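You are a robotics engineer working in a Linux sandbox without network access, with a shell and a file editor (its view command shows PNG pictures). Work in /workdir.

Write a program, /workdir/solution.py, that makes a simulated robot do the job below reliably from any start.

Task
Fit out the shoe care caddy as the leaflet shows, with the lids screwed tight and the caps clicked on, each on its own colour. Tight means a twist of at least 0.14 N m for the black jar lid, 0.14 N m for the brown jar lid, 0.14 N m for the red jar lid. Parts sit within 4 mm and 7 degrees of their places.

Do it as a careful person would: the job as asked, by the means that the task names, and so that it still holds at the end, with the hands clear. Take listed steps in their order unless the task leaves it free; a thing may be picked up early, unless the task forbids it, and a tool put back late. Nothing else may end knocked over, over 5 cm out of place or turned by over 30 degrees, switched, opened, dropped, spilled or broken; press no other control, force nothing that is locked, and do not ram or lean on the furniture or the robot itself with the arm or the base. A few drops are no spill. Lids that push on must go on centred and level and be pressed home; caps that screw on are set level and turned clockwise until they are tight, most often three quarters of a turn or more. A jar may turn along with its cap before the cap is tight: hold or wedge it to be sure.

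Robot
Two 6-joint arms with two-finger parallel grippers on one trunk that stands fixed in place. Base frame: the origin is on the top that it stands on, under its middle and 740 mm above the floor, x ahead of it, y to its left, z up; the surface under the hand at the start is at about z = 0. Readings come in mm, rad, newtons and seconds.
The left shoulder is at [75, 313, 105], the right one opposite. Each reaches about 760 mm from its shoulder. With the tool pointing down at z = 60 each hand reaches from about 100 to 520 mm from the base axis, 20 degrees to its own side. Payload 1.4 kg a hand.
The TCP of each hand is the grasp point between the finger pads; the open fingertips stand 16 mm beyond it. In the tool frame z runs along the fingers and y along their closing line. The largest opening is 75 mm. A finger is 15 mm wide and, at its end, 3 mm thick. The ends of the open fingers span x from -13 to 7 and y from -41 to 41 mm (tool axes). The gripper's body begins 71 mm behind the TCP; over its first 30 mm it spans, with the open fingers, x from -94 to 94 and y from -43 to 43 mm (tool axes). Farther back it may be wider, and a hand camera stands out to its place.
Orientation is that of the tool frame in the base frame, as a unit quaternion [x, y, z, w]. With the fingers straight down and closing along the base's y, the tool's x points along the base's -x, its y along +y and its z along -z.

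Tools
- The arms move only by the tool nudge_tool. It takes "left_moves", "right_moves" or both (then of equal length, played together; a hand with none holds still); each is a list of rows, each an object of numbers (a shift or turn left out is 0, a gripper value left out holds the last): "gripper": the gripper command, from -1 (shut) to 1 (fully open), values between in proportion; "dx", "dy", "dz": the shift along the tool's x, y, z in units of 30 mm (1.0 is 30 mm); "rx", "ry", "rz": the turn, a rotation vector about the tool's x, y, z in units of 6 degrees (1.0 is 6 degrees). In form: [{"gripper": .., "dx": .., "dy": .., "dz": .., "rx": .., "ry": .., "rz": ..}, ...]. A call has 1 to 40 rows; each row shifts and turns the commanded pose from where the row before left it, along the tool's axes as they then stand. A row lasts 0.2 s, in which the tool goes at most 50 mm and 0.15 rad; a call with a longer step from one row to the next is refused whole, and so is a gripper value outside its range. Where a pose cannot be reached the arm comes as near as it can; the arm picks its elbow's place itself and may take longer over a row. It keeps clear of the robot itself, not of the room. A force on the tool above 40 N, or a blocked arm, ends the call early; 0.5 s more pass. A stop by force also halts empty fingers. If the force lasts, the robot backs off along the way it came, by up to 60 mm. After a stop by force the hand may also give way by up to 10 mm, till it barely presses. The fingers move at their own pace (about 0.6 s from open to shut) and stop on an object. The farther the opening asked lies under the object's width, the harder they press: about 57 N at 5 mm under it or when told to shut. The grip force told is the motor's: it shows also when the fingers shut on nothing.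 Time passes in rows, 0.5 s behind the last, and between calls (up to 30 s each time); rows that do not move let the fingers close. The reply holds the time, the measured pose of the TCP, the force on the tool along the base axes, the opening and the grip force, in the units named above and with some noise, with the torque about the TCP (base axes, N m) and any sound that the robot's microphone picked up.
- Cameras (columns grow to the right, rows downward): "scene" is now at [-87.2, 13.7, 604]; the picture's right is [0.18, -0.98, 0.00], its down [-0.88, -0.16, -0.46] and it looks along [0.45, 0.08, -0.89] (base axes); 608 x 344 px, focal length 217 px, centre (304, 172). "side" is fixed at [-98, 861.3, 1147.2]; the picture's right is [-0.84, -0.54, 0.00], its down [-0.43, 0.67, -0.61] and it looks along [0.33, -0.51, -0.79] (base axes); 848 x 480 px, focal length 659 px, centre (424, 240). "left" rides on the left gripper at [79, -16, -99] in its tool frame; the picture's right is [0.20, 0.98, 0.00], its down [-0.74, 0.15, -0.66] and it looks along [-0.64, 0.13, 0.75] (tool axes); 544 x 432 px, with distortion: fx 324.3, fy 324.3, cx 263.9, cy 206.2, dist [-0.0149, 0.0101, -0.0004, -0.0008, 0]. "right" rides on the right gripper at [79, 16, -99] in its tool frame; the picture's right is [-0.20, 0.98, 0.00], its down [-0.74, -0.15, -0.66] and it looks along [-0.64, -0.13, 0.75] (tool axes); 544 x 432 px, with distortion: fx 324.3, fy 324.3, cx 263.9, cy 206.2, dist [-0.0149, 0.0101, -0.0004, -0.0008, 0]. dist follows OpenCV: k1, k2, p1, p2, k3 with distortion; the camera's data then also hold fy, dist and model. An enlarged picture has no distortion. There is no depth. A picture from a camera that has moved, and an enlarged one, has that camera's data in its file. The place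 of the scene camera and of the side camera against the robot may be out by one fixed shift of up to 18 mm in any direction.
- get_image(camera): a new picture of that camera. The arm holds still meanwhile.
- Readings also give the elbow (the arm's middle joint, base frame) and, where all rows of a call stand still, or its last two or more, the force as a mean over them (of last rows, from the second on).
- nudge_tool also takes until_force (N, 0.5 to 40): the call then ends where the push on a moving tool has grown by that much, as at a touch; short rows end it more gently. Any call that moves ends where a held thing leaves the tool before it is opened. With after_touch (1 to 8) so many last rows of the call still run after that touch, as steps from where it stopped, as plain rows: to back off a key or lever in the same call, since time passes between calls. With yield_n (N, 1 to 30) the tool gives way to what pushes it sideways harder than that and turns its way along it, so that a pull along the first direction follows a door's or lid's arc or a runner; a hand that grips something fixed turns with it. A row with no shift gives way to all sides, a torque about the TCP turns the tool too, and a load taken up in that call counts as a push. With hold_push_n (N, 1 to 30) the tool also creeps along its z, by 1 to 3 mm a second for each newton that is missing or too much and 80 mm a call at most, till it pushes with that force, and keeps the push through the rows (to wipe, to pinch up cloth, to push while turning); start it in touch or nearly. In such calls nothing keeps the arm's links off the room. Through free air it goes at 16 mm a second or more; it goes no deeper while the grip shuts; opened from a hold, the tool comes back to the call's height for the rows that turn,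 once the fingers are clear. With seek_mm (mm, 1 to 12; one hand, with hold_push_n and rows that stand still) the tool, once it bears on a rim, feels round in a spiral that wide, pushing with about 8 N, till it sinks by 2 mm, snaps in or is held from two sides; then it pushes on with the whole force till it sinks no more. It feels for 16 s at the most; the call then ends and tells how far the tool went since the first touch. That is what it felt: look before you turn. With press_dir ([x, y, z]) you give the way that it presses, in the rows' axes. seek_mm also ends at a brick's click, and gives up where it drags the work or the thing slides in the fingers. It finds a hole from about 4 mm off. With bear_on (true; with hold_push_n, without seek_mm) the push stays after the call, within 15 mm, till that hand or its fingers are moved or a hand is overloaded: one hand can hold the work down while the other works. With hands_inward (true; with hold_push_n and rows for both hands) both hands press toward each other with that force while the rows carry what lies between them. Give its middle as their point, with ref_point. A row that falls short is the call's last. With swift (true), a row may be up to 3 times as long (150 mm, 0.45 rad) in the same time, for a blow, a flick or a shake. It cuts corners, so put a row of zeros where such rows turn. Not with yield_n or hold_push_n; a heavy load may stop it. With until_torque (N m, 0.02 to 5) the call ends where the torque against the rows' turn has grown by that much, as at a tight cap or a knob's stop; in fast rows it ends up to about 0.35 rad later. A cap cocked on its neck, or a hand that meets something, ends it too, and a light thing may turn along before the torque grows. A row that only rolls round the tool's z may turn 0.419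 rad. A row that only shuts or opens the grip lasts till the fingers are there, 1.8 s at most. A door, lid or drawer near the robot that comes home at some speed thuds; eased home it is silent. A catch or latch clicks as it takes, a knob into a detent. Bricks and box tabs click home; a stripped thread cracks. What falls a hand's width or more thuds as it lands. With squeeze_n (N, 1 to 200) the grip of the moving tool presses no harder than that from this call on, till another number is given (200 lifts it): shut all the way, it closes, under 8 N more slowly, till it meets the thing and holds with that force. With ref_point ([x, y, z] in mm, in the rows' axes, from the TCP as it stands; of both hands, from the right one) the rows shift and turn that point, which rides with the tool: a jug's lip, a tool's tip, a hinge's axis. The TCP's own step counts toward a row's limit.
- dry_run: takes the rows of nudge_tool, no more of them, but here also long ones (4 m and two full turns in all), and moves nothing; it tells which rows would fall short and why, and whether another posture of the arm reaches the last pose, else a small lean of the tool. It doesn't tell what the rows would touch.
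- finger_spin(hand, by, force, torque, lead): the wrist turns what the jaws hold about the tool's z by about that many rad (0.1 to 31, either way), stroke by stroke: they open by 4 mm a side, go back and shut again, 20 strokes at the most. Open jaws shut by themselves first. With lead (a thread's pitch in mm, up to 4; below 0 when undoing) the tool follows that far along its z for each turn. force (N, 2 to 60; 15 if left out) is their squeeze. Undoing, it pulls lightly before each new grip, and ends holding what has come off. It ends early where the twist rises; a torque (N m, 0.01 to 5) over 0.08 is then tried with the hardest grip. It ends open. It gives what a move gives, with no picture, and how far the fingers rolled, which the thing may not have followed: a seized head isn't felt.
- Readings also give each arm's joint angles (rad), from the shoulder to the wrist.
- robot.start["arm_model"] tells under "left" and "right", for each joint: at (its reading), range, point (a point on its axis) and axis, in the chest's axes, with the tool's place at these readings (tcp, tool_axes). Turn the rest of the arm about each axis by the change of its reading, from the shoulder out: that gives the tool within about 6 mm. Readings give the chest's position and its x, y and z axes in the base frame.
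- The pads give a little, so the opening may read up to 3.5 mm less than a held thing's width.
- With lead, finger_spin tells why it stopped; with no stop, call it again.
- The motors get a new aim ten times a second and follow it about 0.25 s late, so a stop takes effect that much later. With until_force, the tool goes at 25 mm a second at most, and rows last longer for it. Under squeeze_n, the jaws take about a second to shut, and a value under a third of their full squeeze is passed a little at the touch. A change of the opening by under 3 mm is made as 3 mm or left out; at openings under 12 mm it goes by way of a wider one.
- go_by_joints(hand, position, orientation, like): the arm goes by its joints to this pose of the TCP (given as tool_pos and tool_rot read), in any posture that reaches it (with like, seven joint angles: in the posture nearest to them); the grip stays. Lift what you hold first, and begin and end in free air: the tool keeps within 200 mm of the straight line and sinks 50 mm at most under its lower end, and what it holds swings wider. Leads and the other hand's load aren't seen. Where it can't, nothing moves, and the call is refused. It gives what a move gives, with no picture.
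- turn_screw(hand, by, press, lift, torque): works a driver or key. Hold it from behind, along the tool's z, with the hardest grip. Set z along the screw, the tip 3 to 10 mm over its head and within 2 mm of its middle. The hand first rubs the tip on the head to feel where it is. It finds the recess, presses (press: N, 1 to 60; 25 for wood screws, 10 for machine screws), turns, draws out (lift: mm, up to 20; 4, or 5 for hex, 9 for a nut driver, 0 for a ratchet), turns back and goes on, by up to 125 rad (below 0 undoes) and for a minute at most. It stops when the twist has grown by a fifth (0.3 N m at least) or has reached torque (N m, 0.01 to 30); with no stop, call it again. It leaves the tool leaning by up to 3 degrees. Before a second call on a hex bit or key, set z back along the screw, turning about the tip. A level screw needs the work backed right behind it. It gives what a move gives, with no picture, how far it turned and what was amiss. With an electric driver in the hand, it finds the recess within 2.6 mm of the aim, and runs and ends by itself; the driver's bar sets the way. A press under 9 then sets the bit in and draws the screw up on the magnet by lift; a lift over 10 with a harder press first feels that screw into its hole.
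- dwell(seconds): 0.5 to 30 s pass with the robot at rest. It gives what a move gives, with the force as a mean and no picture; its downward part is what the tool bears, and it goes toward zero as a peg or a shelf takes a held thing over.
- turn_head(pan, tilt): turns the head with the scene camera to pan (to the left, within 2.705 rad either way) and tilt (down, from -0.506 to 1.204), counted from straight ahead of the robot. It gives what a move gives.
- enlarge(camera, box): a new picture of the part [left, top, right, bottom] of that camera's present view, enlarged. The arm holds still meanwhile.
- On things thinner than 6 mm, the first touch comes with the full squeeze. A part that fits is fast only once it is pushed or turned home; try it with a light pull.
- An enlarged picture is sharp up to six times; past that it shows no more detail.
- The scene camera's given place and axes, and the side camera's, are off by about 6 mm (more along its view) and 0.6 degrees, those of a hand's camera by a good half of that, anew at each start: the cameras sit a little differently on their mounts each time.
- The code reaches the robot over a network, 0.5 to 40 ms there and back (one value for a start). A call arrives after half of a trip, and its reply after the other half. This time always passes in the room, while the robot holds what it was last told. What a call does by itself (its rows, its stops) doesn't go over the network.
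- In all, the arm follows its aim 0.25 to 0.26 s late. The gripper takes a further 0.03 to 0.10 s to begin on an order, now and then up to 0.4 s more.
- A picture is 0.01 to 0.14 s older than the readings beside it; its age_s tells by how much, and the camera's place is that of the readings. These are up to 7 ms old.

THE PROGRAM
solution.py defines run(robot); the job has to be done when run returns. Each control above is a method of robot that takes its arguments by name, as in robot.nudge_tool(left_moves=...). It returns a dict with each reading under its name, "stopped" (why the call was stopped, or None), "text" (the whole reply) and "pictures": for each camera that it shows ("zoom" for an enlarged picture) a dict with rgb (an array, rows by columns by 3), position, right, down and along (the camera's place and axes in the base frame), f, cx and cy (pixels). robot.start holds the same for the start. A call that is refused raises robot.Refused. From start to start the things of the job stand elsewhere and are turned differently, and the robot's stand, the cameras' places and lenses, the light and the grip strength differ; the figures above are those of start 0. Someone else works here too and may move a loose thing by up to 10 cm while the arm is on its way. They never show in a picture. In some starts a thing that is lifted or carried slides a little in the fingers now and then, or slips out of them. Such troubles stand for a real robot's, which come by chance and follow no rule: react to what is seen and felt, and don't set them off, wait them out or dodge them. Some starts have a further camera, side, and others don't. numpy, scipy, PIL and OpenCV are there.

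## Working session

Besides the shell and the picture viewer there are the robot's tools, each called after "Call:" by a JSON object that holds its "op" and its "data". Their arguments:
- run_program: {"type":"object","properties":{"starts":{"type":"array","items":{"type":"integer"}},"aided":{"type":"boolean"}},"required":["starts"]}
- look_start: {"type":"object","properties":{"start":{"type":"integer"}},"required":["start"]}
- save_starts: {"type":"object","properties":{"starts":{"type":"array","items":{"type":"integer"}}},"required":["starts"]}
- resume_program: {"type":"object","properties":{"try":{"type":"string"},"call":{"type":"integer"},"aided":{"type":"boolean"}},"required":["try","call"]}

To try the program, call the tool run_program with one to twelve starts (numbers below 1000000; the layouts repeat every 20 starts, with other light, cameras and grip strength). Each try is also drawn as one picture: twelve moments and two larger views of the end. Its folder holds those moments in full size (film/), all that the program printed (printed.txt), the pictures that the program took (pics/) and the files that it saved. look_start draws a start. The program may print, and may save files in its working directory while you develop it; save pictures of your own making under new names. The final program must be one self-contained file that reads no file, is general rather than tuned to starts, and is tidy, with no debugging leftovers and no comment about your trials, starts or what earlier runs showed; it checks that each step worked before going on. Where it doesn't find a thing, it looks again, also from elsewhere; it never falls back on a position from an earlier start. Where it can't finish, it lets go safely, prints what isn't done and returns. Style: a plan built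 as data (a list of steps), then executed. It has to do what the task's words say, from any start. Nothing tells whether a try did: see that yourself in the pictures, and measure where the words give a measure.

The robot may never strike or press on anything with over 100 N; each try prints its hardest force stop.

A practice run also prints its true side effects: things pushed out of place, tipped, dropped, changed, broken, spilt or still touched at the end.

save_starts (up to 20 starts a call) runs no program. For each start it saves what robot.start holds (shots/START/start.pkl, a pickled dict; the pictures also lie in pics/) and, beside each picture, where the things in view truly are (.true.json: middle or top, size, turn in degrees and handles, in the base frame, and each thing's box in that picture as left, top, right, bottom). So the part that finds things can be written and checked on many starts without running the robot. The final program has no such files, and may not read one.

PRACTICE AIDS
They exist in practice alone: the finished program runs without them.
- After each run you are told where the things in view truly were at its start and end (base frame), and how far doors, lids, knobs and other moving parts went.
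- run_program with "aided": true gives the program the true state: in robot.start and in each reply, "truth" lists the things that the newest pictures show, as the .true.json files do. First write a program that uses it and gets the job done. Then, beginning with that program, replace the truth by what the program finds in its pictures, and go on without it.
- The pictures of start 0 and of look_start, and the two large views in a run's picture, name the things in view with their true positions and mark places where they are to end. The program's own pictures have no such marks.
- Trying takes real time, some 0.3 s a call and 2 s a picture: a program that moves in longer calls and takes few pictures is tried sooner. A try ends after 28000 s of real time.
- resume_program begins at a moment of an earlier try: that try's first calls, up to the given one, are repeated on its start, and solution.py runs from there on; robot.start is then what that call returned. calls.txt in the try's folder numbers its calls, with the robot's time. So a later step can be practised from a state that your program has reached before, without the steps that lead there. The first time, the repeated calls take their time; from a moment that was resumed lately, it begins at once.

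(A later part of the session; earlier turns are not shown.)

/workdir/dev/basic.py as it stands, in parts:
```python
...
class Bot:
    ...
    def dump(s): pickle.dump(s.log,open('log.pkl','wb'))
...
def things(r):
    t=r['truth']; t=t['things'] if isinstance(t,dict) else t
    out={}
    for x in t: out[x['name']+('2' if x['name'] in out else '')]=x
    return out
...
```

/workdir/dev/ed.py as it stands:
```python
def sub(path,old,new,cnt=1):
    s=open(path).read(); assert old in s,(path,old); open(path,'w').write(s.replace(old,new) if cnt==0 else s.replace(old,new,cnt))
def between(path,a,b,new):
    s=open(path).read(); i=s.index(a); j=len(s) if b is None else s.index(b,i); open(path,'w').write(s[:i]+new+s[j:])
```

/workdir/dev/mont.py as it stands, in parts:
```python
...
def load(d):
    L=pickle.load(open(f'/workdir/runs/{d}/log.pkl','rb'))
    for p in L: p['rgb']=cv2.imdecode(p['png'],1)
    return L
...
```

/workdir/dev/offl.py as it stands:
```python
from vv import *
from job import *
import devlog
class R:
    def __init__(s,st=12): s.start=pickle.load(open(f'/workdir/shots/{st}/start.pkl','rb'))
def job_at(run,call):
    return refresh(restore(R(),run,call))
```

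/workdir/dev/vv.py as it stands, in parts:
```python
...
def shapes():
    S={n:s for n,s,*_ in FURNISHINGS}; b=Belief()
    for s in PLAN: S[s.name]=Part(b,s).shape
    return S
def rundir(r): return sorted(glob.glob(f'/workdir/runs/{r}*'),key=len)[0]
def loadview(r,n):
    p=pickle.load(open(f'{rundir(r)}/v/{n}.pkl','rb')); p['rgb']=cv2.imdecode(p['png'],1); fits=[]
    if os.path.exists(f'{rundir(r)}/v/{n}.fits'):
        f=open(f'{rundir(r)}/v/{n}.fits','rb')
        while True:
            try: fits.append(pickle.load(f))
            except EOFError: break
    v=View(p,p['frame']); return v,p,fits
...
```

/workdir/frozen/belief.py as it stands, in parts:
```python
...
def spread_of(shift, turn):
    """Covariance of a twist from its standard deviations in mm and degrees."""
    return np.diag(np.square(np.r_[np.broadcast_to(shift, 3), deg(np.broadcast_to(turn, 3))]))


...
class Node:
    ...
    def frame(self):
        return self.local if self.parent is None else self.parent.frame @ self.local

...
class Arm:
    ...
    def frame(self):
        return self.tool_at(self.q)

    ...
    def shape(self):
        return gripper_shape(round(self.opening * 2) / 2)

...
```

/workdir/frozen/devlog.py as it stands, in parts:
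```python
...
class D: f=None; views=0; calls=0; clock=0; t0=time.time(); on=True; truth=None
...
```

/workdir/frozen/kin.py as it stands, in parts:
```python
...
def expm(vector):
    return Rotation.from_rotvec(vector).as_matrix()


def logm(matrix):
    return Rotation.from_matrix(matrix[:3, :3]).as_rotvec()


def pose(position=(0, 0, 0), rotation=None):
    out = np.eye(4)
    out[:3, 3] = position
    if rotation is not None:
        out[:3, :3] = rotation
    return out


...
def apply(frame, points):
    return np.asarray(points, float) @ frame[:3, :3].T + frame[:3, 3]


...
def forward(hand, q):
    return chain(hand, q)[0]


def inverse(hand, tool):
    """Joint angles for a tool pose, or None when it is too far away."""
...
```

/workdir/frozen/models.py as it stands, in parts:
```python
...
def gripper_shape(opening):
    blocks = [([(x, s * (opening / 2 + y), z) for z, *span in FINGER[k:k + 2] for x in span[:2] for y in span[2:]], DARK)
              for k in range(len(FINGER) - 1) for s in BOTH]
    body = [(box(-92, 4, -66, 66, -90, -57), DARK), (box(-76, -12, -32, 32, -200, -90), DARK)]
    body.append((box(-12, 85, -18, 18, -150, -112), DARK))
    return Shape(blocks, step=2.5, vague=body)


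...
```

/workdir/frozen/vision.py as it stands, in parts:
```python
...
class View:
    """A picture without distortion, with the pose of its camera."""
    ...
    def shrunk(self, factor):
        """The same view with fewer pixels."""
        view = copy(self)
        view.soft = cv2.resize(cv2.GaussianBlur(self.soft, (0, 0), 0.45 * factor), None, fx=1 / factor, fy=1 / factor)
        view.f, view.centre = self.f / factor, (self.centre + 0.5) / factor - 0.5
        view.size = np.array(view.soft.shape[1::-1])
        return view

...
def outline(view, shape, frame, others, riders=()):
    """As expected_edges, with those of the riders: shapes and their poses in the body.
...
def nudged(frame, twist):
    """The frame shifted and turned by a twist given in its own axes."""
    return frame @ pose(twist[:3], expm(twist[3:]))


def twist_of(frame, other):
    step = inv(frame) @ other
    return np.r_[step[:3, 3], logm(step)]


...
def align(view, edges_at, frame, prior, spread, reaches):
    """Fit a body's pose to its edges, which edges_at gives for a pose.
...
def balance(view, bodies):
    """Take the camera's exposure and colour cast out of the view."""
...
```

```bash
cd /workdir/dev; export OMP_NUM_THREADS=1; cat > r2.py <<'E'
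from offl import *
import sys,glob
for d in sorted(glob.glob('/workdir/runs/%s_*'%sys.argv[1])):
    run=d.split('/')[-1]
    cks=sorted(int(x.split('/')[-1][:-4]) for x in glob.glob(d+'/ck/*.pkl'))
    print(run)
    for ck in (cks[0],cks[len(cks)//2],cks[-1]):
        j=job_at(run,ck); n=devlog.D.views
        while True:
            v,p,f=loadview(run,n); T=p['truth']
            if T is None: break
            T=T['things'] if isinstance(T,dict) else T
            T=[t for t in T if 'caddy' in t['name']]
            if T: break
            n-=1
        c=j.things['caddy']
        print('  ',ck,'caddy err',c.frame[:2,3]-T[0]['centre'][:2] if T else None,'head',j.head.frame[:3,3],'L',np.degrees(j.arms[0].errors[:9]).round(1),'R',np.degrees(j.arms[1].errors[:9]).round(1))
E
python r2.py 039 | cut -c1-220
```

```text
039_start1
   35 caddy err [ 0.49 -6.3 ] head [-77.21  -6.8  609.37] L [-2.4 -0.5 -0.3 -1.2  1.8  1.9  1.  -0.   0.4] R [-0.4 -0.4 -0.2  1.2 -1.4  4.3  1.   0.  -0.1]
   609 caddy err [ 1.08 -6.53] head [-73.24  -7.1  611.88] L [-1.7 -0.5 -0.9 -1.1  1.5  1.1  0.8  0.5 -0.6] R [-0.7 -0.6  0.3  0.6 -1.5  4.7  0.8  0.1 -0.5]
   1003 caddy err [ 1.1  -7.08] head [-73.21  -7.93 611.83] L [-1.8 -0.4 -0.9 -1.1  1.5  1.2  0.8  0.4 -0.6] R [-0.7 -0.6  0.   0.5 -1.5  4.6  0.7  0.4  0.3]
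039_start10
   35 caddy err [-3.3   3.68] head [-79.13  -7.17 620.07] L [-0.3 -0.2  0.3  1.1  1.5 -1.3  0.   0.1  0.1] R [ 1.1 -1.1 -0.3 -0.6 -0.3  0.   1.2  0.1  0.1]
   142 caddy err [-2.89  5.9 ] head [-76.84  -6.41 620.78] L [ 0.4 -0.6  0.8  0.9  1.2 -2.   0.3 -0.1 -0.3] R [ 1.2 -0.3 -0.7 -0.6 -0.2  0.2  0.7  0.1  0.4]
   245 caddy err [-3.06  5.49] head [-77.14  -6.46 621.02] L [ 0.4 -0.6  0.8  0.9  1.2 -2.   0.3 -0.1 -0.3] R [ 1.3 -0.3 -0.6 -0.5 -0.2 -0.   0.4  0.1  0.1]
039_start15
   37 caddy err [-8.38 11.87] head [-93.87   2.43 626.06] L [ 3.2 -0.3  1.2  5.3  1.3  0.1  0.2  0.1 -0.6] R [ 3.3 -1.3 -0.5 -3.3  0.6 -0.3  1.3  0.5  0.6]
   588 caddy err [-9.28 13.35] head [-91.89   1.93 627.67] L [ 3.4 -0.1  0.1  5.5  1.4  0.   0.4  0.7  0.5] R [ 3.8 -1.7 -1.  -3.5  0.2 -0.9  1.7  1.2 -0.2]
   935 caddy err [-9.63 13.01] head [-91.61   0.4  627.94] L [ 3.4 -0.2  0.7  5.5  1.4  0.2  0.4  0.1  0.6] R [ 3.8 -1.9 -0.8 -3.5  0.2 -0.9  1.7  1.  -0.4]
039_start16
   36 caddy err [ 1.81 -3.39] head [-79.95  -2.74 622.99] L [-1.5 -1.6  0.1 -1.7 -0.1  0.7  1.2  0.  -0.1] R [-2.4 -0.1 -0.9  2.9  1.2 -0.1  1.7  0.5  1.2]
   492 caddy err [ 2.77 -7.69] head [-80.42  -3.2  622.79] L [-2.1 -1.   0.8 -2.3  0.   1.   0.7 -0.6  1. ] R [-2.5 -0.5 -1.4  3.   0.8 -0.6  1.4  1.7  0.2]
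   786 caddy err [ 2.23 -7.26] head [-79.83  -3.   623.31] L [-2.  -0.9  0.7 -2.2 -0.1  1.   0.7 -0.6  0.6] R [-2.5 -0.3 -1.6  3.   0.9 -0.5  1.1  1.9  0.3]
039_start17
   35 caddy err [-3.2   3.01] head [-80.2   -7.32 617.32] L [ 0.7 -0.1  0.2  1.7  0.7  2.   0.1 -0.  -0. ] R [ 1.  -0.6 -0.3 -0.2 -1.1 -0.8  0.8  0.1  0.2]
   414 caddy err [-3.36  3.54] head [-78.96  -7.55 618.62] L [ 0.9 -0.4 -1.4  1.6  0.8  1.9  0.4  1.7  0.6] R [ 1.1 -0.6 -0.6 -0.4 -1.1 -0.9  0.6  0.5  0.1]
   750 caddy err [-4.26  3.81] head [-79.05  -6.82 619.17] L [ 0.8 -0.5 -0.8  1.7  0.7  1.8  0.6  1.   0.6] R [ 1.2 -0.4 -0.5 -0.4 -1.2 -1.3  0.5  0.4  0.3]
039_start4
   33 caddy err [-12.13   1.32] head [-90.3    5.58 622.13] L [ 0.4 -0.3  0.8  3.   0.   1.1  0.1  0.1  0.1] R [ 0.3 -0.4 -0.7  2.1  0.  -0.7  1.2  0.4  1.1]
   535 caddy err [-12.8   2. ] head [-91.34   6.98 622.67] L [ 0.7 -0.4 -1.5  3.1  0.1  0.9  0.6  2.   0.3] R [ 0.4 -0.9 -0.6  1.9 -0.1 -0.8  1.3  0.7  0.6]
   655 caddy err [-12.91   1.78] head [-91.12   6.7  622.84] L [ 0.6 -0.3 -1.6  3.2  0.   0.9  0.5  2.   0.3] R [ 0.4 -0.8 -1.2  2.3  0.1 -0.9  1.3  1.  -0. ]
039_start5
   35 caddy err [-2.03 -2.63] head [-87.19  -3.41 616.76] L [ 0.3 -1.   0.8  0.3 -2.1  1.7  0.7 -0.  -1.2] R [ 0.1 -1.5  0.3  1.  -0.9 -0.8  1.4  0.2  0.4]
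   301 caddy err [-2.56 -4.02] head [-87.28  -4.35 616.97] L [ 0.3 -1.1 -0.1  0.  -2.2  1.7  0.8  1.  -0. ] R [ 0.1 -1.5 -1.   0.8 -1.1 -0.6  1.3  1.8  0.3]
   440 caddy err [-3.29 -3.13] head [-86.37  -5.26 617.03] L [ 0.4 -1.  -0.2  0.  -2.2  1.7  0.8  1.1 -0. ] R [ 0.2 -1.3 -1.4  0.8 -1.1 -0.6  1.2  2.2  0.2]
039_start7
   33 caddy err [-8.31 -5.01] head [-93.68   4.68 626.12] L [-0.9 -0.6  0.4  0.8 -0.6  0.6  0.5 -0.  -0.5] R [-1.5 -0.7  0.8  3.1 -0.3 -3.6  0.5  0.1 -0.1]
   473 caddy err [-8.64 -3.  ] head [-91.76   6.54 628.14] L [-0.8 -1.1  0.   0.7 -0.5  0.6  0.8  0.5  0.4] R [-1.  -1.2  1.   2.5 -0.6 -4.3  0.7  0.4 -0.2]
   808 caddy err [-9.29 -2.82] head [-91.23   5.72 628.62] L [-0.8 -1.3  0.6  0.6 -0.5  0.6  1.   0.1  0.5] R [-1.  -1.1  1.1  2.5 -0.7 -4.4  0.5  0.3  0.2]
039_start8
   37 caddy err [-11.4    5.67] head [-102.72    1.71  620.83] L [ 2.5 -0.8  1.3  3.7 -1.4  1.2 -0.1 -0.  -1. ] R [ 0.7 -0.8 -0.4  0.4  1.7  1.8  1.2  0.3  0.4]
   482 caddy err [-11.86   4.42] head [-101.49   -1.24  621.55] L [ 2.  -0.9  0.2  3.5 -1.1  2.   0.6  0.8  0.8] R [ 0.8 -0.8 -1.  -0.   1.6  2.1  1.   1.2  1.4]
   715 caddy err [-12.01   5.42] head [-101.01   -0.67  621.88] L [ 2.2 -1.1  1.6  3.5 -1.1  2.   0.7 -0.4  0.9] R [ 0.9 -0.4 -1.4 -0.   1.6  2.   0.7  1.5  1.6]
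039_start9
   35 caddy err [-0.75  9.92] head [-88.1  -10.14 623.66] L [ 1.7 -0.5  0.5  1.9  0.4 -0.2  0.5  0.   0. ] R [ 2.2 -0.5 -0.8 -2.  -0.5  1.5  1.   0.  -0.2]
   487 caddy err [-1.58 10.95] head [-89.16 -11.34 622.33] L [ 1.9 -0.4 -1.5  2.   0.5 -0.4  0.4  1.9 -0. ] R [ 2.2 -0.6 -0.7 -2.3 -0.3  1.6  0.8  0.3 -0.1]
   702 caddy err [-1.56 11.41] head [-88.52 -11.9  622.89] L [ 2.  -0.6 -0.9  2.   0.5 -0.4  0.6  1.4  0.2] R [ 2.2 -0.1 -0.4 -2.5 -0.4  1.6  0.3  0.   0.6]
```

```bash
cd /workdir/dev; export OMP_NUM_THREADS=1; cat > r3.py <<'E'
from offl import *
import sys,glob
def key(n):
    w=n.split(); return w
for run in sys.argv[1:]:
    d=rundir(run)
    cks=sorted(int(x.split('/')[-1][:-4]) for x in glob.glob(d+'/ck/*.pkl'))
    j=job_at(run,cks[0]); T={}
    for n in range(1,devlog.D.views+1):
        v,p,f=loadview(run,n); t=p['truth']
        if t:
            for x in (t['things'] if isinstance(t,dict) else t): T[x['name']]=x
    print(run)
    for name,th in j.things.items():
        w=name.split()
        c=[x for k,x in T.items() if w[-1] in k.split() and (len(w)==1 or w[0] in k) and not (w[-1]=='jar' and 'lid' in k)]
        if len(c)==1 and th.known: print('   %-14s'%name,c[0]['centre'],(apply(th.frame,th.shape.middle)-c[0]['centre']).round(1))
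    print([k for k in T])
E
python r3.py 039_start4 | cut -c1-400; W=150 ./lg 039_start4 | grep -n "blue bottle" | head -30; python - <<'E'
import pickle
for n in (4,5,157):
    p=pickle.load(open(f'/workdir/runs/039_start4/v/{n}.pkl','rb')); print({k:v for k,v in p.items() if k not in('png','things','arms','truth','frame')})
E
```

```text
039_start4
   caddy          [281.0, 137.0, 25.0] [-12.1   1.3  -0.1]
   handle panel   [442.0, 433.0, 66.0] [-15.5   3.8   0.2]
   black jar      [358.0, -122.0, 31.0] [-7.2  2.5 -0.1]
   brown jar      [347.0, -195.0, 31.0] [-6.4  1.9 -0.2]
   red jar        [347.0, -278.0, 31.0] [-5.1  1.1 -0.1]
   black lid      [264.0, -195.0, 16.0] [-6.8  1.5 -0.5]
   brown lid      [244.0, -273.0, 16.0] [-2.4  1.4 -0.5]
   red lid        [229.0, -114.0, 16.0] [-7.7  0.8 -0.6]
   white bottle   [432.0, -225.0, 55.0] [-5.8  2.9  0. ]
   blue bottle    [521.0, -307.0, 15.0] [-6.6  6.   0.1]
   black dauber   [265.0, 468.0, 64.0] [-15.9   1.7   0.2]
   brown dauber   [265.0, 398.0, 64.0] [-15.1   1.7   0.2]
   red dauber     [265.0, 538.0, 64.0] [-16.7   1.7   0.2]
   shoe horn      [265.0, 333.0, 64.0] [-14.3   1.7   0.2]
['shoe care caddy', 'slotted divider', 'handle panel', 'black dauber', 'brown dauber', 'red dauber', 'shoe horn', 'black polish jar', 'brown polish jar', 'red polish jar', 'white cleaner bottle', 'blue gloss bottle', 'black jar lid', 'brown jar lid', 'red jar lid']
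110: fit v10 blue bottle: share 0.28 n 128 blur 5.1 d [-17.33 13.14 -0.25] [0.01 -0. 0.1] chi 3.5
111: spot blue bottle 0.07 [408.67 -162.86 7.75] [0. 0. 1.]
112: fit v10 blue bottle: share 0.15 n 151 blur 5.1 d [1.77 11.72 -0.09] [-0. 0. 0.2] chi 1.9
113: spot blue bottle 0.03 [443.77 -276.28 7.91] [-0. -0. 1.]
114: fit v10 blue bottle: share 0.26 n 129 blur 5.0 d [-7.01 4.63 -0.14] [0. 0.01 0.01] chi 1.4
115: spot blue bottle 0.10 [478.99 -311.37 -0.14] [-0. 0. 1.]
116: fit v10 blue bottle: share 0.79 n 114 blur 6.5 d [2.93 -0.02 1.49] [-0. -1.77 0.] chi 0.6
117: fit v10 blue bottle: share 0.81 n 114 blur 6.3 d [0.06 -0. -0.01] [-0. -0.07 0.] chi 0.0
118: spot blue bottle 0.54 [476.48 -313. 15.1] [0. 1. 0.]
119: fit v10 blue bottle: share 0.69 n 116 blur 7.2 d [2.99 0.88 -7.93] [-3.23 -6.55 -0.] chi 2.1
120: fit v10 blue bottle: share 0.63 n 130 blur 7.4 d [-0.07 0.19 -0.15] [3.8 5.65 0.01] chi 1.8
121: spot blue bottle 0.37 [549.42 -314.95 15.19] [-0.05 1. -0.02]
122: fit v10 blue bottle: share 0.62 n 129 blur 6.8 d [21.24 0.98 -9.08] [0.46 -16.65 0.01] chi 4.5
123: fit v10 blue bottle: share 0.61 n 132 blur 7.1 d [2.01 0.17 -1.58] [0.03 -4.81 0.01] chi 0.8
124: spot blue bottle 0.28 [563.19 -320.13 15.47] [0. 1. -0.]
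125: fit v10 blue bottle: share 0.32 n 88 blur 5.2 d [-15.13 -10.58 0.23] [0.02 -0.01 -0.07] chi 3.0
126: spot blue bottle 0.13 [402.87 -161.42 101.77] [-0. -0. -1.]
127: fit v10 blue bottle: share 0.16 n 94 blur 5.2 d [13.56 -13.94 -0.06] [0. 0.01 -0.34] chi 3.1
128: spot blue bottle 0.04 [451.56 -270.06 102.06] [0. 0. -1.]
129: fit v10 blue bottle: share 0.25 n 117 blur 5.5 d [-5.33 0.21 2.24] [0.16 0.33 0.05] chi 1.0
130: spot blue bottle 0.09 [484.3 -284.21 94.58] [-0.34 -0. -0.94]
131: fit v12 blue bottle: share 0.44 n 152 blur 5.0 d [-0.09 -3.41 -0.02] [-0. 0. -0.06] chi 0.5
132: fit v12 blue bottle: share 0.43 n 152 blur 5.0 d [0.02 -0.01 -0.04] [-0. 0. -0.] chi 0.1
133: spot blue bottle 0.16 [465.93 -185.42 7.96] [-0. -0. 1.]
134: fit v12 blue bottle: share 0.30 n 138 blur 5.8 d [9.45 -3.18 3.76] [0.73 -0.21 -0.01] chi 1.8
135: spot blue bottle 0.11 [460.09 -185.18 9.59] [-0.34 0.01 0.94]
136: fit v12 blue bottle: share 0.29 n 129 blur 5.1 d [-27.23 3.27 -0.28] [0.02 -0.01 -0.11] chi 4.5
137: spot blue bottle 0.06 [402.77 -166.73 7.72] [0. 0. 1.]
138: fit v12 blue bottle: share 0.32 n 130 blur 5.3 d [3.24 10.46 -0.] [0. -0. 0.18] chi 1.7
139: spot blue bottle 0.07 [405.24 -167.54 8.] [0. 0. 1.]
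{'position': array([-7.740e+01,  1.000e-01,  6.117e+02]), 'right': array([ 3.e-04, -1.e+00,  0.e+00]), 'down': array([-8.412e-01, -3.000e-04, -5.407e-01]), 'along': array([ 5.407e-01,  2.000e-04, -8.412e-01]), 'f': 499.9, 'cx': 590.2, 'cy': 199.2, 'age_s': 0.039}
{'position': array([-7.740e+01,  1.000e-01,  6.117e+02]), 'right': array([ 3.e-04, -1.e+00,  0.e+00]), 'down': array([-8.412e-01, -3.000e-04, -5.407e-01]), 'along': array([ 5.407e-01,  2.000e-04, -8.412e-01]), 'f': 499.9, 'cx': 392.4, 'cy': 163.0, 'age_s': 0.05}
{'position': array([-7.750e+01,  1.000e-01,  6.117e+02]), 'right': array([ 3.e-04, -1.e+00,  0.e+00]), 'down': array([-8.412e-01, -3.000e-04, -5.407e-01]), 'along': array([ 5.407e-01,  2.000e-04, -8.412e-01]), 'f': 799.9, 'cx': -4.7, 'cy': 314.1, 'age_s': 0.049}
```

```bash
cd /workdir/dev; cat refit.py; cat e9.py | head -60; ls ../runs | tr '\n' ' '; du -sh ../runs; df -h /workdir | tail -1
```

```text
"""offline refit of logged views using a checkpoint's covariance"""
from vv import *
from handling import *
import devlog
class R: start=None
def job_at(run,call):
    job,_,_=pickle.load(open(f'{rundir(run)}/ck/{call}.pkl','rb')); 
    S=shapes()
    for n,t in job.things.items(): t.shape=S[n]; t.__dict__.setdefault('done',False)
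    return job
def refit(run,n,name,sig=(2,0.4),riders=(),finest=1.3,shift=None):
    v,p,fits=loadview(run,n); S=shapes()
    B={k:(S[k],f) for k,f in p['things'].items()}
    for h,(f,o,_) in p['arms'].items(): B[h]=(gripper_shape(round(o)),f)
    balance(v,list(B.values()))
    shape,frame=B.pop(name); rd=[(B[k][0],inv(frame)@B.pop(k)[1]) for k in riders]; others=list(B.values())
    f0=frame
    if shift is not None: frame=nudged(frame,np.array(shift,float))
    e=lambda f: outline(w,shape,f,others,rd)
    w=v; pts=e(frame)[0]; scale=v.f*np.mean(1/np.linalg.norm(apply(frame,pts)-v.frame[:3,3],axis=1))
    if scale>1.2*finest: w=v.shrunk(scale/finest)
    fit=search(w,e,frame,spread_of(*sig)); t=twist_of(f0,fit.frame)
    LAST[:]=[v,w,fit,e]
    return f'{fit.share:.2f} {fit.merit:.2f} n{fit.count} sc{scale:.1f} {t[:3]} {np.degrees(t[3:])}'
LAST=[]
def draw(k=1.6):
    v,w,fit,e=LAST; im=cv2.resize(v.rgb,None,fx=k,fy=k,interpolation=cv2.INTER_CUBIC); E=e(fit.frame)
    found,q,_=find_edges(w,fit.frame,E,2)
    for p,ff,qq,ei in zip(v.project(apply(fit.frame,E[0])),found,q,E[3]):
        c=(0,255,0) if qq>0 and abs(ff)<1.2 else (0,160,255) if qq>0 or ei>1 else (255,0,255)
        cv2.circle(im,tuple(np.round(((p+0.5)*k-0.5)*16).astype(int)),28,c,-1,cv2.LINE_AA,4)
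    return im
if __name__=='__main__':
  ims=[]
  for n in (38,39):
    print(refit('019',n,'caddy',riders=('first divider','second divider','handle panel'),finest=1.3)); ims.append(draw())
  montage(ims,2)
from ed import *
between('survey.py','    def level_under','    def find_parts','''    def rests(self, part, frame):
        """The poses near this one in which a loose part can rest: flat, or tipped over a mat's edge."""
        axes = min((a for attitude, _ in part.attitudes() for a in attitude), key=lambda a: -a[2] @ frame[2, :3])
        if part.kind.round and abs(axes[2, 2]) < 0.5:
            flat = rot("z", np.arctan2(frame[0, 2], -frame[1, 2])) @ rot("x", np.pi / 2)
        else:
            sine = np.cross(frame[:3, :3] @ axes[2], UP)
            flat = expm(unit(sine) * np.arcsin(np.linalg.norm(sine))) @ frame[:3, :3]
        middle = apply(frame, part.shape.middle) * [1, 1, 0]
        points = (np.vstack([part.shape.points, part.skin]) - part.shape.middle) @ flat.T
        heights = (self.terrain(middle + points)[0] - TIPPINGS[:, 2] @ points.T).max(1)
        found = []
        for off_centre in ((0, 0), (5, 0), (-5, 0), (0, 5), (0, -5)):
            k = np.argmin(heights + TIPPINGS[:, 2, :2] @ off_centre + 6 * np.arccos(TIPPINGS[:, 2, 2]) * (part.kind is not LID))
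            rest = pose(middle + heights[k] * UP, TIPPINGS[k] @ flat) @ pose(-part.shape.middle)
            found += [rest] if all(part.tilt_between(rest, other) > deg(6) for other in found) else []
        return found

    def settled(self, part, frame):
        """The nearest pose in which a part can rest, and how unsure that is."""
        rest = min(self.rests(part, frame), key=lambda rest: part.tilt_between(rest, frame))
        level = self.terrain(apply(rest, part.skin))[0]
        flat = np.ptp(level) == 0 or np.abs(rest[2, :3]).max() > 0.9999
        room = spread_of([5, 5, 0.3], [0.1, 0.1, 8]) if flat else spread_of([5, 5, 1], [2.5, 2.5, 8])
        keep = np.diag([1, 1, 1, 1, 1, 0.01 if part.kind.round else 1])
        return rest, keep @ in_axes(rest, room) @ keep + spread_of(0.01, 0.001)

    def spot(self, view, part, middle, radius):
        """Search a view for a loose part around a point; True if it is there."""
        part.known, view.frame = False, view.camera.frame
        guesses, rivals = [], self.bodies()
        for attitude, chance in part.attitudes():
            frames = [part.resting(np.array(middle[:2]), axes, MAT_TOP / 2) for axes in attitude]
            free = [frame for frame in scan(view, part.shape, frames, rivals, radius, 4, 20)
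                    if view.inside(view.project(apply(frame, part.skin))).all()
                    and clearances(part.balls(frame), rivals).min() > -7]
            for rest in [rest for frame in free[:3] for rest in self.rests(part, frame)]:
                score, frame = self.judge(view, part, rest, self.settled)
                log('   spot', part.name, f'{score:.2f}', frame[:3, 3], frame[2, :3])  # dev
                guesses.append((score * chance, frame))
            if any(score > (0.8 if part.kind in (BOTTLE, CAP) else 0.5) for score, _ in guesses):
                break
        guesses.sort(key=lambda guess: -guess[0])
        if guesses and guesses[0][0] > 0.36:
            self.adopt(view, part, guesses[0][1], self.settled)
            part.guesses = []
            for score, frame in guesses:
                guess = inv(part.frame) @ frame
                if score > 0.6 * guesses[0][0] and all(part.differs(guess, other) for _, other in part.guesses):
                    part.guesses.append((score, guess))
        return part.known

    def second_opinion(self, view, part):
        """Choose among the guesses at a part's pose by another view; False if that shows none of them."""
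        if self.fit(view, part).count < 40:
            return True
        trials = [(score, *self.judge(view, part, frame, self.settled))
                  for score, frame in [(score, part.frame @ guess) for score, guess in part.guesses]]
        log('   opinion', part.name, [(round(a, 2), round(b, 2), f[2, :3]) for a, b, f in trials])  # dev
002_start1 003_start1 004_start0 004_start1 004_start2 004_start4 005_start0 005_start1 005_start10 005_start2 005_start3 005_start4 005_start5 005_start7 005_start8 005_start9 006_start8 007_start8 008_start8 009_start4 010_start11 010_start4 011_start11 011_start12 012_start12 013_start12 014_start12 015_start12 016_start12 017_start12 018_start12 019_start12 020_start12 021_start12 022_start12 023_start12 024_start12 025_start12 026_start12 027_start12 028_start12 029_start12 030_start12 031_start12 032_start12 033_start12 034_start12 035_start0 035_start1 035_start2 035_start3 036_start0 036_start13 036_start14 036_start15 036_start17 036_start18 036_start4 036_start9 037_start1 037_start13 037_start15 037_start16 037_start17 037_start18 037_start19 037_start3 037_start4 037_start9 038_start1 038_start13 038_start15 038_start16 038_start17 038_start18 038_start19 038_start3 038_start4 038_start9 039_start1 039_start10 039_start15 039_start16 039_start17 039_start4 039_start5 039_start7 039_start8 039_start9 m0_ m10_ m13_ m14_ m15_ m17_ m18_ m1_ m2_ m3_ m4_ m5_ m7_ m8_ m9_ 6.2G	../runs
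/dev/vda        252G  7.7G   74G  10% /
```

```bash
cd /workdir/dev; export OMP_NUM_THREADS=1; cat > r4.py <<'E'
from offl import *
import sys,glob
for d in sorted(glob.glob('/workdir/runs/03[789]_*')):
    run=d.split('/')[-1]
    cks=sorted(int(x.split('/')[-1][:-4]) for x in glob.glob(d+'/ck/*.pkl'))
    if not cks: continue
    try: j=job_at(run,cks[0])
    except Exception as e: print(run,e); continue
    T={}
    for n in range(1,devlog.D.views+1):
        p=pickle.load(open(f'{d}/v/{n}.pkl','rb')); t=p['truth']
        if t:
            for x in (t['things'] if isinstance(t,dict) else t): T[x['name']]=x
    A=[];B=[]
    for name,th in j.things.items():
        w=name.split()
        c=[x for k,x in T.items() if w[-1] in k.split() and (len(w)==1 or w[0] in k) and not (w[-1]=='jar' and 'lid' in k)]
        if len(c)==1 and th.known and w[-1]!='panel': A.append(c[0]['centre'][:2]); B.append(apply(th.frame,th.shape.middle)[:2])
    if not A: continue
    A=np.array(A)@[1,1j];B=np.array(B)@[1,1j]; ok=np.abs(B-A)<35; A=A[ok];B=B[ok]
    for _ in range(2):
        k=np.linalg.lstsq(np.c_[A-60,np.ones(len(A))],B-60,rcond=None)[0]; res=np.abs(B-60-k[0]*(A-60)-k[1]); ok=res<max(2.5,np.median(res)*3); A=A[ok];B=B[ok]
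    told=View(dict(pickle.load(open(f'{d}/v/5.pkl','rb')),rgb=np.zeros((4,4,3),np.uint8))).told
    print('%-12s rot %5.2f scale %5.2f%% shift %6.1f %6.1f res %.1f'%(run,np.degrees(np.angle(k[0])),100*(abs(k[0])-1),k[1].real,k[1].imag,np.median(res)),'head-told',(j.head.frame[:3,3]-told[:3,3]).round(1),np.degrees(logm(j.head.frame[:3,:3]@told[:3,:3].T)).round(1),'L',np.degrees(j.arms[0].errors[:6]).round(1),'R',np.degrees(j.arms[1].errors[:6]).round(1))
E
python r4.py | cut -c1-220
```

```text
037_start1 Ran out of input
037_start13 Ran out of input
037_start15 Ran out of input
037_start16 Ran out of input
037_start17 Ran out of input
037_start18 Ran out of input
037_start19 Ran out of input
037_start3 Ran out of input
037_start4 Ran out of input
037_start9 Ran out of input
038_start1   rot -0.96 scale  0.12% shift   -0.3   -3.0 res 0.6 head-told [ 0.4 -6.3 -2.2] [-0.1 -0.1 -1.1] L [-2.4 -0.4 -0.3 -1.2  1.8  1.9] R [-0.4 -0.4 -0.1  1.1 -1.5  4.2]
038_start13  rot -0.73 scale  0.09% shift   -2.6    0.6 res 0.5 head-told [-16.3  -1.9  10.9] [-0.2 -0.3 -0.4] L [-0.1 -1.   0.4 -0.1 -2.1 -1.5] R [-0.7 -0.8  0.2  1.8 -1.3 -4.9]
038_start15  rot  3.60 scale  0.02% shift   -4.0    0.4 res 0.5 head-told [-16.9   3.9  14.2] [ 0.1 -0.4  3.3] L [ 3.  -0.5  1.2  5.4  1.5  0.4] R [ 3.5 -1.4 -0.5 -3.3  0.7 -0.4]
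038_start16  rot -1.74 scale  0.35% shift   -1.5    2.1 res 0.4 head-told [-2.8 -2.4 11.3] [-0.1  0.  -1.4] L [-1.6 -1.4  0.1 -1.6 -0.2  0.7] R [-2.2 -0.5 -0.7  2.9  1.  -0.4]
038_start17  rot  0.91 scale  0.19% shift   -1.8   -0.9 res 0.5 head-told [-3.6 -7.3  4.9] [-0.3  0.1  0.8] L [ 0.8 -0.1  0.3  1.6  0.6  2. ] R [ 1.1 -0.7 -0.3 -0.2 -1.1 -1. ]
038_start18  rot  0.78 scale  0.12% shift   -1.5   -0.6 res 0.7 head-told [ 2.  -3.2 12.9] [0.5 0.1 0.3] L [ 1.7 -0.4  0.3  0.8 -2.  -0.5] R [ 1.1 -1.4 -0.1 -0.4 -2.2 -4.4]
038_start19  rot  0.57 scale  0.09% shift    8.9   -1.0 res 0.4 head-told [ 1.6 -6.1  9.7] [ 0.  -0.5  0.3] L [ 0.5  0.1 -0.2 -1.  -0.3  1.6] R [ 0.9 -0.3 -1.3 -2.1 -1.  -0.8]
038_start3   rot  0.61 scale  0.40% shift    0.8   -1.2 res 0.7 head-told [ 8.  -0.6  7.8] [ 0.5 -0.1 -0.1] L [-1.1  0.2 -0.4  0.6  3.   0.5] R [ 1.   0.2 -1.  -0.  -2.   1.7]
038_start4   rot  0.88 scale  0.07% shift   -9.4   -1.4 res 0.3 head-told [-12.3   5.3  10.3] [-0.   0.3  0.9] L [ 0.7 -0.4  0.8  3.  -0.1  0.9] R [ 0.2 -0.4 -0.8  2.2  0.  -0.5]
038_start9   rot  1.86 scale  0.32% shift    0.9    0.3 res 0.6 head-told [-10.6 -10.2  12.2] [0.2 0.  1.8] L [ 1.5 -0.4  0.4  1.8  0.4 -0.2] R [ 2.1 -0.9 -0.5 -2.1 -0.5  1.5]
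039_start1   rot -0.95 scale  0.11% shift   -0.2   -3.1 res 0.5 head-told [ 0.2 -6.7 -2.3] [-0.1 -0.2 -1.1] L [-2.4 -0.5 -0.3 -1.2  1.8  1.9] R [-0.4 -0.4 -0.2  1.2 -1.4  4.3]
039_start10  rot  0.67 scale  0.11% shift   -2.3    1.4 res 0.6 head-told [-1.7 -7.2  8.3] [-0.1  0.4  0.2] L [-0.3 -0.2  0.3  1.1  1.5 -1.3] R [ 1.1 -1.1 -0.3 -0.6 -0.3  0. ]
039_start15  rot  3.53 scale  0.00% shift   -3.9    0.3 res 0.6 head-told [-16.3   2.5  14.5] [ 0.3 -0.4  3.3] L [ 3.2 -0.3  1.2  5.3  1.3  0.1] R [ 3.3 -1.3 -0.5 -3.3  0.6 -0.3]
039_start16  rot -1.66 scale  0.37% shift   -1.5    2.2 res 0.4 head-told [-2.4 -2.8 11.4] [-0.   0.1 -1.3] L [-1.5 -1.6  0.1 -1.7 -0.1  0.7] R [-2.4 -0.1 -0.9  2.9  1.2 -0.1]
039_start17  rot  0.98 scale  0.22% shift   -1.5   -1.2 res 0.5 head-told [-2.9 -7.3  5.5] [-0.4  0.1  0.9] L [ 0.7 -0.1  0.2  1.7  0.7  2. ] R [ 1.  -0.6 -0.3 -0.2 -1.1 -0.8]
039_start4   rot  0.80 scale  0.07% shift   -9.6   -1.6 res 0.4 head-told [-12.9   5.5  10.4] [0.  0.3 0.8] L [ 0.4 -0.3  0.8  3.   0.   1.1] R [ 0.3 -0.4 -0.7  2.1  0.  -0.7]
039_start5   rot -0.27 scale  0.12% shift   -2.8   -1.7 res 0.6 head-told [-9.6 -3.3  5.2] [0.3 0.2 0.3] L [ 0.3 -1.   0.8  0.3 -2.1  1.7] R [ 0.1 -1.5  0.3  1.  -0.9 -0.8]
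039_start7   rot -1.00 scale  0.01% shift   -7.4   -0.3 res 0.4 head-told [-16.3   4.6  14.4] [-0.5  0.3 -0.8] L [-0.9 -0.6  0.4  0.8 -0.6  0.6] R [-1.5 -0.7  0.8  3.1 -0.3 -3.6]
039_start8   rot  1.52 scale  0.13% shift   -8.1   -1.4 res 0.7 head-told [-25.2   1.8   9.3] [-0.5 -0.1  1.4] L [ 2.5 -0.8  1.3  3.7 -1.4  1.2] R [ 0.7 -0.8 -0.4  0.4  1.7  1.8]
039_start9   rot  1.95 scale  0.34% shift    1.0    0.5 res 0.7 head-told [-10.6 -10.1  12.2] [0.2 0.  1.9] L [ 1.7 -0.5  0.5  1.9  0.4 -0.2] R [ 2.2 -0.5 -0.8 -2.  -0.5  1.5]
```

```bash
cd /workdir/dev; export OMP_NUM_THREADS=1; cat > b1.py <<'E'
"""collect pure measurements from a run"""
from vv import *
import sys
S=shapes()
def collect(run):
    d=rundir(run); N=len(glob.glob(d+'/v/*.pkl')); out=[]
    for n in range(1,N+1):
        v,p,fits=loadview(run,n)
        cam='head'
        for h,(f,o,rd) in p['arms'].items():
            if np.linalg.norm(f[:3,3]-p['frame'][:3,3])<160: cam=h
        best={}
        for name,rel,sh,cnt,prior in fits:
            if name in('caddy','rack','mat','left','right') and cnt>=40 and sh>0.62: best[name]=rel
        if not best: continue
        B={k:(S[k],f) for k,f in p['things'].items()}
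        for h,(f,o,_) in p['arms'].items(): B[h]=(gripper_shape(round(o)),f)
        balance(v,list(B.values()))
        for name,rel in best.items():
            if name not in B: continue
            frame=v.frame@rel; shape=B[name][0]; others=[b for k,b in B.items() if k!=name]
            w=v; e=lambda f: outline(w,shape,f,others)
            pts=e(frame)[0]
            if len(pts)<30: continue
            finest=5 if name in SIDE else 1.3
            scale=v.f*np.mean(1/np.linalg.norm(apply(frame,pts)-v.frame[:3,3],axis=1))
            if scale>1.2*finest: w=v.shrunk(scale/finest); scale=finest
            fit=align(w,e,frame,frame,spread_of(4,1),(3,2,2))
            trust=min(40/max(fit.count,40)*0.5/(0.25+(0.25*scale)**2),1.0)
            if fit.share>0.6:
                out.append(dict(n=n,cam=cam,name=name,rel=inv(v.frame)@fit.frame,info=fit.information*trust,count=fit.count,q=inverse(cam,p['arms'][cam][2]) if cam!='head' else None,
                    frame=B[name][1],eye=v.frame,told=v.told,truth=p['truth']))
    pickle.dump(out,open(f'/tmp/meas_{run}.pkl','wb')); print(run,len(out))
for r in sys.argv[1:]: collect(r)
E
(time python b1.py 039_start15 039_start4 039_start9 039_start8 038_start3 038_start19) > /tmp/a.txt 2>&1 &
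(time python b1.py 039_start16 039_start7 039_start1 039_start17 038_start18 038_start13) 2>&1; wait; cat /tmp/a.txt
```

```text
039_start16 174
039_start7 191
039_start1 157
039_start17 173
038_start18 155
038_start13 165

real	3m10.928s
user	2m55.849s
sys	0m12.226s
039_start15 167
039_start4 140
039_start9 163
039_start8 181
038_start3 151
038_start19 191

real	3m0.444s
user	2m46.136s
sys	0m11.179s
```

```bash
cd /workdir/dev; export OMP_NUM_THREADS=1; cat > b2.py <<'E'
"""batch fit of the arm model"""
from vv import *
import sys
from scipy.linalg import block_diag
def bends(q):
    upper, fore, hand = np.sin(q[1]), np.sin(q[1] + q[2] - FORE_BEND), np.sin(q[1] + q[2] + q[3])
    return np.c_[np.eye(6), np.eye(6)[:, 1:4] * [upper + 0.7 * fore + 0.2 * hand, fore + 0.3 * hand, hand]]
NP=6+9+3+2+6   # mount, errors, shift, base tilt, joint scale
def tool(hand,q,p):
    f=forward(hand,q+bends(q)@p[6:15]+p[20:26]*(q-[0,0.5,1.4,1.2,0,0]))
    b=np.array([60,300*SIDE[hand],105.])
    return pose(b+p[15:18],expm([*p[18:20],0]))@pose(-b)@f
def linearize(run):
    M=pickle.load(open(f'/tmp/meas_{run}.pkl','rb'))
    told=[m for m in M if m['cam']=='head'][0]['told']
    eye=[m for m in M if m['cam']=='head'][-1]['eye']
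    W=rot('z',-logm(eye[:3,:3]@told[:3,:3].T)[2]); W=pose([60,0,0],W)@pose([-60,0,0])
    groups={}; last=-9; g=0
    for m in M:
        if m['name']=='caddy':
            if m['n']>22 and m['n']-last>1: g+=1
            last=m['n']; m['key']=('caddy',g)
        else: m['key']=m['name']
        if m['name'] not in SIDE: groups.setdefault(m['key'],W@m['frame'])
    keys=list(groups); n=6+2*NP+3*len(keys); x=np.zeros(n)
    off={'left':6,'right':6+NP}
    def idx(m):
        i=list(range(6)) if m['cam']=='head' else list(range(off[m['cam']],off[m['cam']]+NP))
        if m['name'] not in SIDE: k=6+2*NP+3*keys.index(m['key']); i+=[k,k+1,k+2]
        return i
    def res(m,x,rest=np.zeros(6)):
        if m['cam']=='head': cam=nudged(told,x[:6])
        else:
            h=m['cam']; p=x[off[h]:off[h]+NP]; t=nudged(tool(h,m['q'],p),rest)
            cam=t@nudged(pose([79.1,-16.4*SIDE[h],-98.9],expm(Arm.MOUNT[h])),p[:6])
        if m['name'] in SIDE:
            if m['name']!=m['cam']: return np.zeros(6)
            th=t
        else:
            k=6+2*NP+3*keys.index(m['key']); f=groups[m['key']]
            th=pose([f[0,3]+x[k],f[1,3]+x[k+1],0],rot('z',np.arctan2(f[1,0],f[0,0])+x[k+2]))
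        return twist_of(m['rel'],inv(cam)@th)
    sd=np.r_[[11]*3,deg([.6]*3),*[np.r_[2.5,2.5,4.5,deg([.3]*3),deg([3,3,3,3,3,4.5,1,1,1]),[15]*3,deg([1e-3]*2),[1e-5]*6]]*2,np.tile([100,100,1],len(keys))]
    views=sorted({m['n'] for m in M})
    for it in range(3):
        blocks=[]
        for v in views:
            ms=[m for m in M if m['n']==v]; r=[];J=[];K=[]
            for m in ms:
                w,V=np.linalg.eigh(m['info']); L=(V*np.sqrt(np.maximum(w,0))).T
                r0=res(m,x); j=np.zeros((6,n))
                for i in idx(m):
                    y=x.copy(); y[i]+=1e-4; j[:,i]=(res(m,y)-r0)/1e-4
                k=np.array([(res(m,x,1e-4*e)-r0)/1e-4 for e in np.eye(6)]).T
                r.append(L@(r0-j@x)); J.append(L@j); K.append(L@k)
            blocks.append((np.concatenate(r),np.vstack(J),np.vstack(K),ms[0]['cam'],ms[0]['q'],v))
        x,_=solve(blocks,np.diag(sd**2),1.2,0.25)
    return blocks,sd,x,told
def solve(blocks,P,rs,ra,meas=1.0,robust=True):
    R=spread_of(rs,ra); wts=np.ones(len(blocks))
    Cs=[np.linalg.inv(meas**2*np.eye(len(r))+K@R@K.T) for r,J,K,*_ in blocks]
    for it in range(3 if robust else 1):
        H=np.linalg.inv(P); g=np.zeros(len(P))
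        for (r,J,K,*_),Ci,w in zip(blocks,Cs,wts): H=H+w*J.T@Ci@J; g-=w*J.T@Ci@r
        x=np.linalg.solve(H,g)
        chi=np.array([(r+J@x)@Ci@(r+J@x) for (r,J,*_),Ci in zip(blocks,Cs)]); dof=np.array([len(b[0]) for b in blocks])
        wts=(6+dof)/(6+chi)
    nll=0.5*(np.sum((6+dof)*np.log(1+chi/6))+x@np.linalg.solve(P,x)-sum(np.linalg.slogdet(C)[1] for C in Cs)+np.linalg.slogdet(H)[1]+np.linalg.slogdet(P)[1])
    return x,nll
if __name__=='__main__':
    for run in sys.argv[1:]:
        out=linearize(run); pickle.dump(out,open(f'/tmp/lin_{run}.pkl','wb')); blocks,sd,x,told=out
        print(run,'head',told[:3,:3]@x[:3],np.degrees(x[3:6]))
        for h,o in(('L',6),('R',6+NP)): print('  ',h,np.degrees(x[o+6:o+15]),'shift',x[o+15:o+18],'mount',x[o:o+3],np.degrees(x[o+3:o+6]))
E
(python b2.py 039_start15 039_start4 039_start9 039_start8 038_start3 038_start19) > /tmp/a.txt 2>&1 &
(time python b2.py 039_start16 039_start7 039_start1 039_start17 038_start18 038_start13) 2>&1; wait; cat /tmp/a.txt
```

```text
039_start16 head [-1.51 -3.51 10.82] [-0.03  0.17  0.03]
   L [-0.66 -0.75  1.08 -2.5  -0.06  1.1   0.65 -0.93  0.96] shift [-7.45  5.44  1.09] mount [ 3.31 -3.43  0.6 ] [0.01 0.11 0.11]
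   R [-0.51  0.51 -1.04  3.07  0.68 -0.55  0.87  0.96  0.61] shift [ 9.7   0.33 -0.16] mount [-1.81 -1.51  4.13] [-0.48  0.2  -0.06]
039_start7 head [-8.19  1.81 16.52] [-0.58  0.39 -0.21]
   L [-0.32 -0.92 -0.08  0.63 -0.6   0.7   0.83  0.37  0.33] shift [ 2.4   1.   -0.52] mount [-0.89  3.35 -3.68] [ 0.39 -0.32 -0.24]
   R [ 0.05 -0.7   1.72  3.14 -0.82 -4.73  0.34 -1.18  0.74] shift [10.53 -3.51 -3.37] mount [ 5.62  2.14 -1.8 ] [ 0.31  0.58 -0.6 ]
039_start1 head [ 2.   -4.59 -0.98] [-0.05  0.09  0.07]
   L [-0.38 -0.89 -0.48 -1.84  1.62  0.83  0.62  1.08  0.58] shift [-6.22  0.11  1.77] mount [-0.61 -1.13  4.26] [0.27 0.14 0.27]
   R [ 0.25 -0.63  0.16  0.69 -1.83  4.67  0.62  0.39 -0.22] shift [ 3.1   6.83 -1.24] mount [ 4.97  0.12 -3.02] [ 0.17  0.3  -0.6 ]
039_start17 head [-1.34 -3.69  6.83] [-0.28  0.2  -0.16]
   L [-0.15 -0.47 -1.2   1.82  0.76  1.85  0.43  1.26  0.58] shift [ 5.59  2.76 -1.44] mount [-1.01  4.29  5.05] [ 0.03  0.15 -0.16]
   R [ 0.38 -0.68 -0.56 -0.33 -1.25 -1.11  0.66  0.44  0.28] shift [-3.54  2.54 -0.34] mount [-1.6   4.5   1.73] [-0.2   0.16 -0.06]
038_start18 head [ 1.65 -0.88 14.01] [-0.09 -0.39  0.3 ]
   L [ 1.04 -0.72  1.69  0.18 -1.72 -0.32  0.69 -0.53  1.07] shift [1.56 3.   2.14] mount [-1.09  1.69 -8.08] [-0.29 -0.27  0.04]
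   R [ 0.83  0.55 -1.51 -0.89 -2.03 -4.13  0.32  1.23  0.69] shift [-4.71 -2.86  2.26] mount [ 1.05 -4.69  0.3 ] [-0.41 -0.14  0.  ]
038_start13 head [-8.96 -0.66 13.75] [ 0.08  0.17 -0.02]
   L [ 0.44 -1.25 -0.71  0.64 -2.24 -1.56  0.91  0.36 -0.43] shift [ 4.45  1.69 -3.72] mount [ 1.81 -1.77 -2.92] [0.06 0.12 0.5 ]
   R [ 0.31 -0.41 -1.07  1.63 -1.66 -5.6   0.25  1.33  0.38] shift [ 9.49 -0.77 -0.33] mount [ 0.57 -3.93  1.18] [-0.25  0.44 -0.13]

real	0m19.732s
user	0m19.454s
sys	0m0.076s
039_start15 head [-8.71  4.99 15.96] [ 0.22 -0.43 -0.1 ]
   L [-0.33 -0.22 -0.39  6.05  1.4   0.29  0.31  0.43  0.66] shift [24.42 -2.78 -4.14] mount [ 1.3  -0.5  -5.49] [0.11 0.34 0.2 ]
   R [ 0.64 -1.54  0.69 -3.48  0.12 -0.9   1.78 -0.67 -0.89] shift [-11.35  -5.91   0.7 ] mount [ 0.75  2.22 -8.68] [-0.11  0.01 -0.16]
039_start4 head [-7.47  3.69 11.18] [-0.4  -0.17 -0.03]
   L [-0.03 -0.61 -2.22  3.52  0.02  0.88  0.53  2.33  0.51] shift [ 9.06 -2.5  -2.5 ] mount [ 1.1  -1.48  3.26] [0.07 0.21 0.45]
   R [-0.36 -1.   -0.86  2.81  0.26 -0.74  1.41  0.16  0.05] shift [ 2.57 -3.21 -2.75] mount [-1.86  2.11 -1.86] [ 0.11  0.03 -0.29]
039_start9 head [-7.06 -3.82 11.21] [ 0.05 -0.32  0.08]
   L [-0.08 -0.62 -2.91  2.66  0.54 -0.43  0.45  2.68 -0.12] shift [15.15  2.34 -3.56] mount [-2.55 -1.13  1.65] [ 0.14 -0.   -0.22]
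   R [ 0.39 -0.63 -0.32 -2.81 -0.4   1.55  0.77  0.5   0.13] shift [-4.26  2.29  2.34] mount [ 1.87 -0.9   4.48] [-0.24  0.04 -0.02]
039_start8 head [-13.72   1.43   9.84] [-0.02  0.27 -0.33]
   L [ 0.3  -0.7  -0.33  4.51 -1.11  2.1   0.47  0.11  0.73] shift [17.98  1.38 -5.13] mount [-0.58  1.66 -0.22] [-0.08 -0.05  0.23]
   R [-0.26 -0.46 -0.87 -0.19  1.54  1.84  0.8   1.14  0.97] shift [ 4.01 -4.35  1.14] mount [ 0.21 -0.44  0.02] [ 0.14  0.14 -0.12]
038_start3 head [ 4.18 -1.16  8.1 ] [ 0.02 -0.56  0.44]
   L [-0.33 -0.38 -1.04 -0.05  2.93 -0.41  0.31  1.69  0.93] shift [-3.71 -2.12  2.3 ] mount [-0.11 -1.17  1.15] [0.4  0.37 0.08]
   R [ 1.31 -0.93 -0.01 -1.02 -2.19  1.61  0.83  0.63  0.4 ] shift [-1.51  4.57  2.71] mount [-1.3   1.69  6.34] [-0.24  0.02 -0.12]
038_start19 head [ 0.08 -4.07  8.8 ] [ 0.59 -0.13  0.11]
   L [-0.06 -0.73 -0.15 -1.87 -0.15  1.83  0.51  0.85  0.37] shift [2.33 3.81 2.66] mount [ 1.08 -3.46 -1.23] [ 0.3  -0.24  0.15]
   R [ 0.51 -1.14 -0.65 -2.5  -0.91 -0.73  1.39  0.14  0.09] shift [-2.15  2.34 -0.9 ] mount [ 1.68 -0.77 -8.98] [ 0.08 -0.11 -0.14]
```

```bash
cd /workdir/dev; export OMP_NUM_THREADS=1; cat > b3.py <<'E'
from b2 import *
runs=[f[9:-4] for f in sorted(glob.glob('/tmp/lin_*.pkl'))]
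L={r:pickle.load(open(f'/tmp/lin_{r}.pkl','rb')) for r in runs}
def prior(sd,shift=15,offs=[3,3,3,3,3,4.5,1,1,1],tilt=1e-3,scale=1e-5,head=(11,.6),mount=None):
    s=sd.copy(); s[:3]=head[0]; s[3:6]=deg(head[1])
    for o in (6,6+NP):
        s[o+6:o+15]=deg(offs); s[o+15:o+18]=shift; s[o+18:o+20]=deg(tilt); s[o+20:o+26]=scale
    return np.diag(s**2)
def total(rs=1.2,ra=.25,meas=1.0,**k):
    return sum(solve(L[r][0],prior(L[r][1],**k),rs,ra,meas)[1] for r in runs)
if __name__=='__main__':
    print('no shift',total(shift=0.01)); print('shift',total())
    for rs,ra in((.8,.25),(.5,.25),(.3,.25),(.5,.15),(.5,.1),(.3,.1)): print(rs,ra,total(rs,ra))
    for o in ([1,1,1,3,2,3,1,1,1],[.6,.8,.8,3,2,3,1,1,1],[.6,.8,.8,3,2,3,.7,.7,.7]): print(o,total(.5,.15,offs=o))
    print('tilt',total(.5,.15,tilt=.3)); print('scale',total(.5,.15,scale=.005),total(.5,.15,scale=.015))
E
time python b3.py
```

```text
no shift 22195.16441759943
shift 21903.18514609571
0.8 0.25 21620.952676011657
0.5 0.25 21780.307629994488
0.3 0.25 22333.868607343855
0.5 0.15 21714.05653677447
0.5 0.1 21840.24137051126
0.3 0.1 22538.711217631644
[1, 1, 1, 3, 2, 3, 1, 1, 1] 21653.234606807553
[0.6, 0.8, 0.8, 3, 2, 3, 1, 1, 1] 21650.061163566592
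[0.6, 0.8, 0.8, 3, 2, 3, 0.7, 0.7, 0.7] 21650.881296619846
tilt 19100.087569316507
scale 21537.70618102878 21562.760389854477
real	0m3.637s
user	0m3.543s
sys	0m0.076s
```

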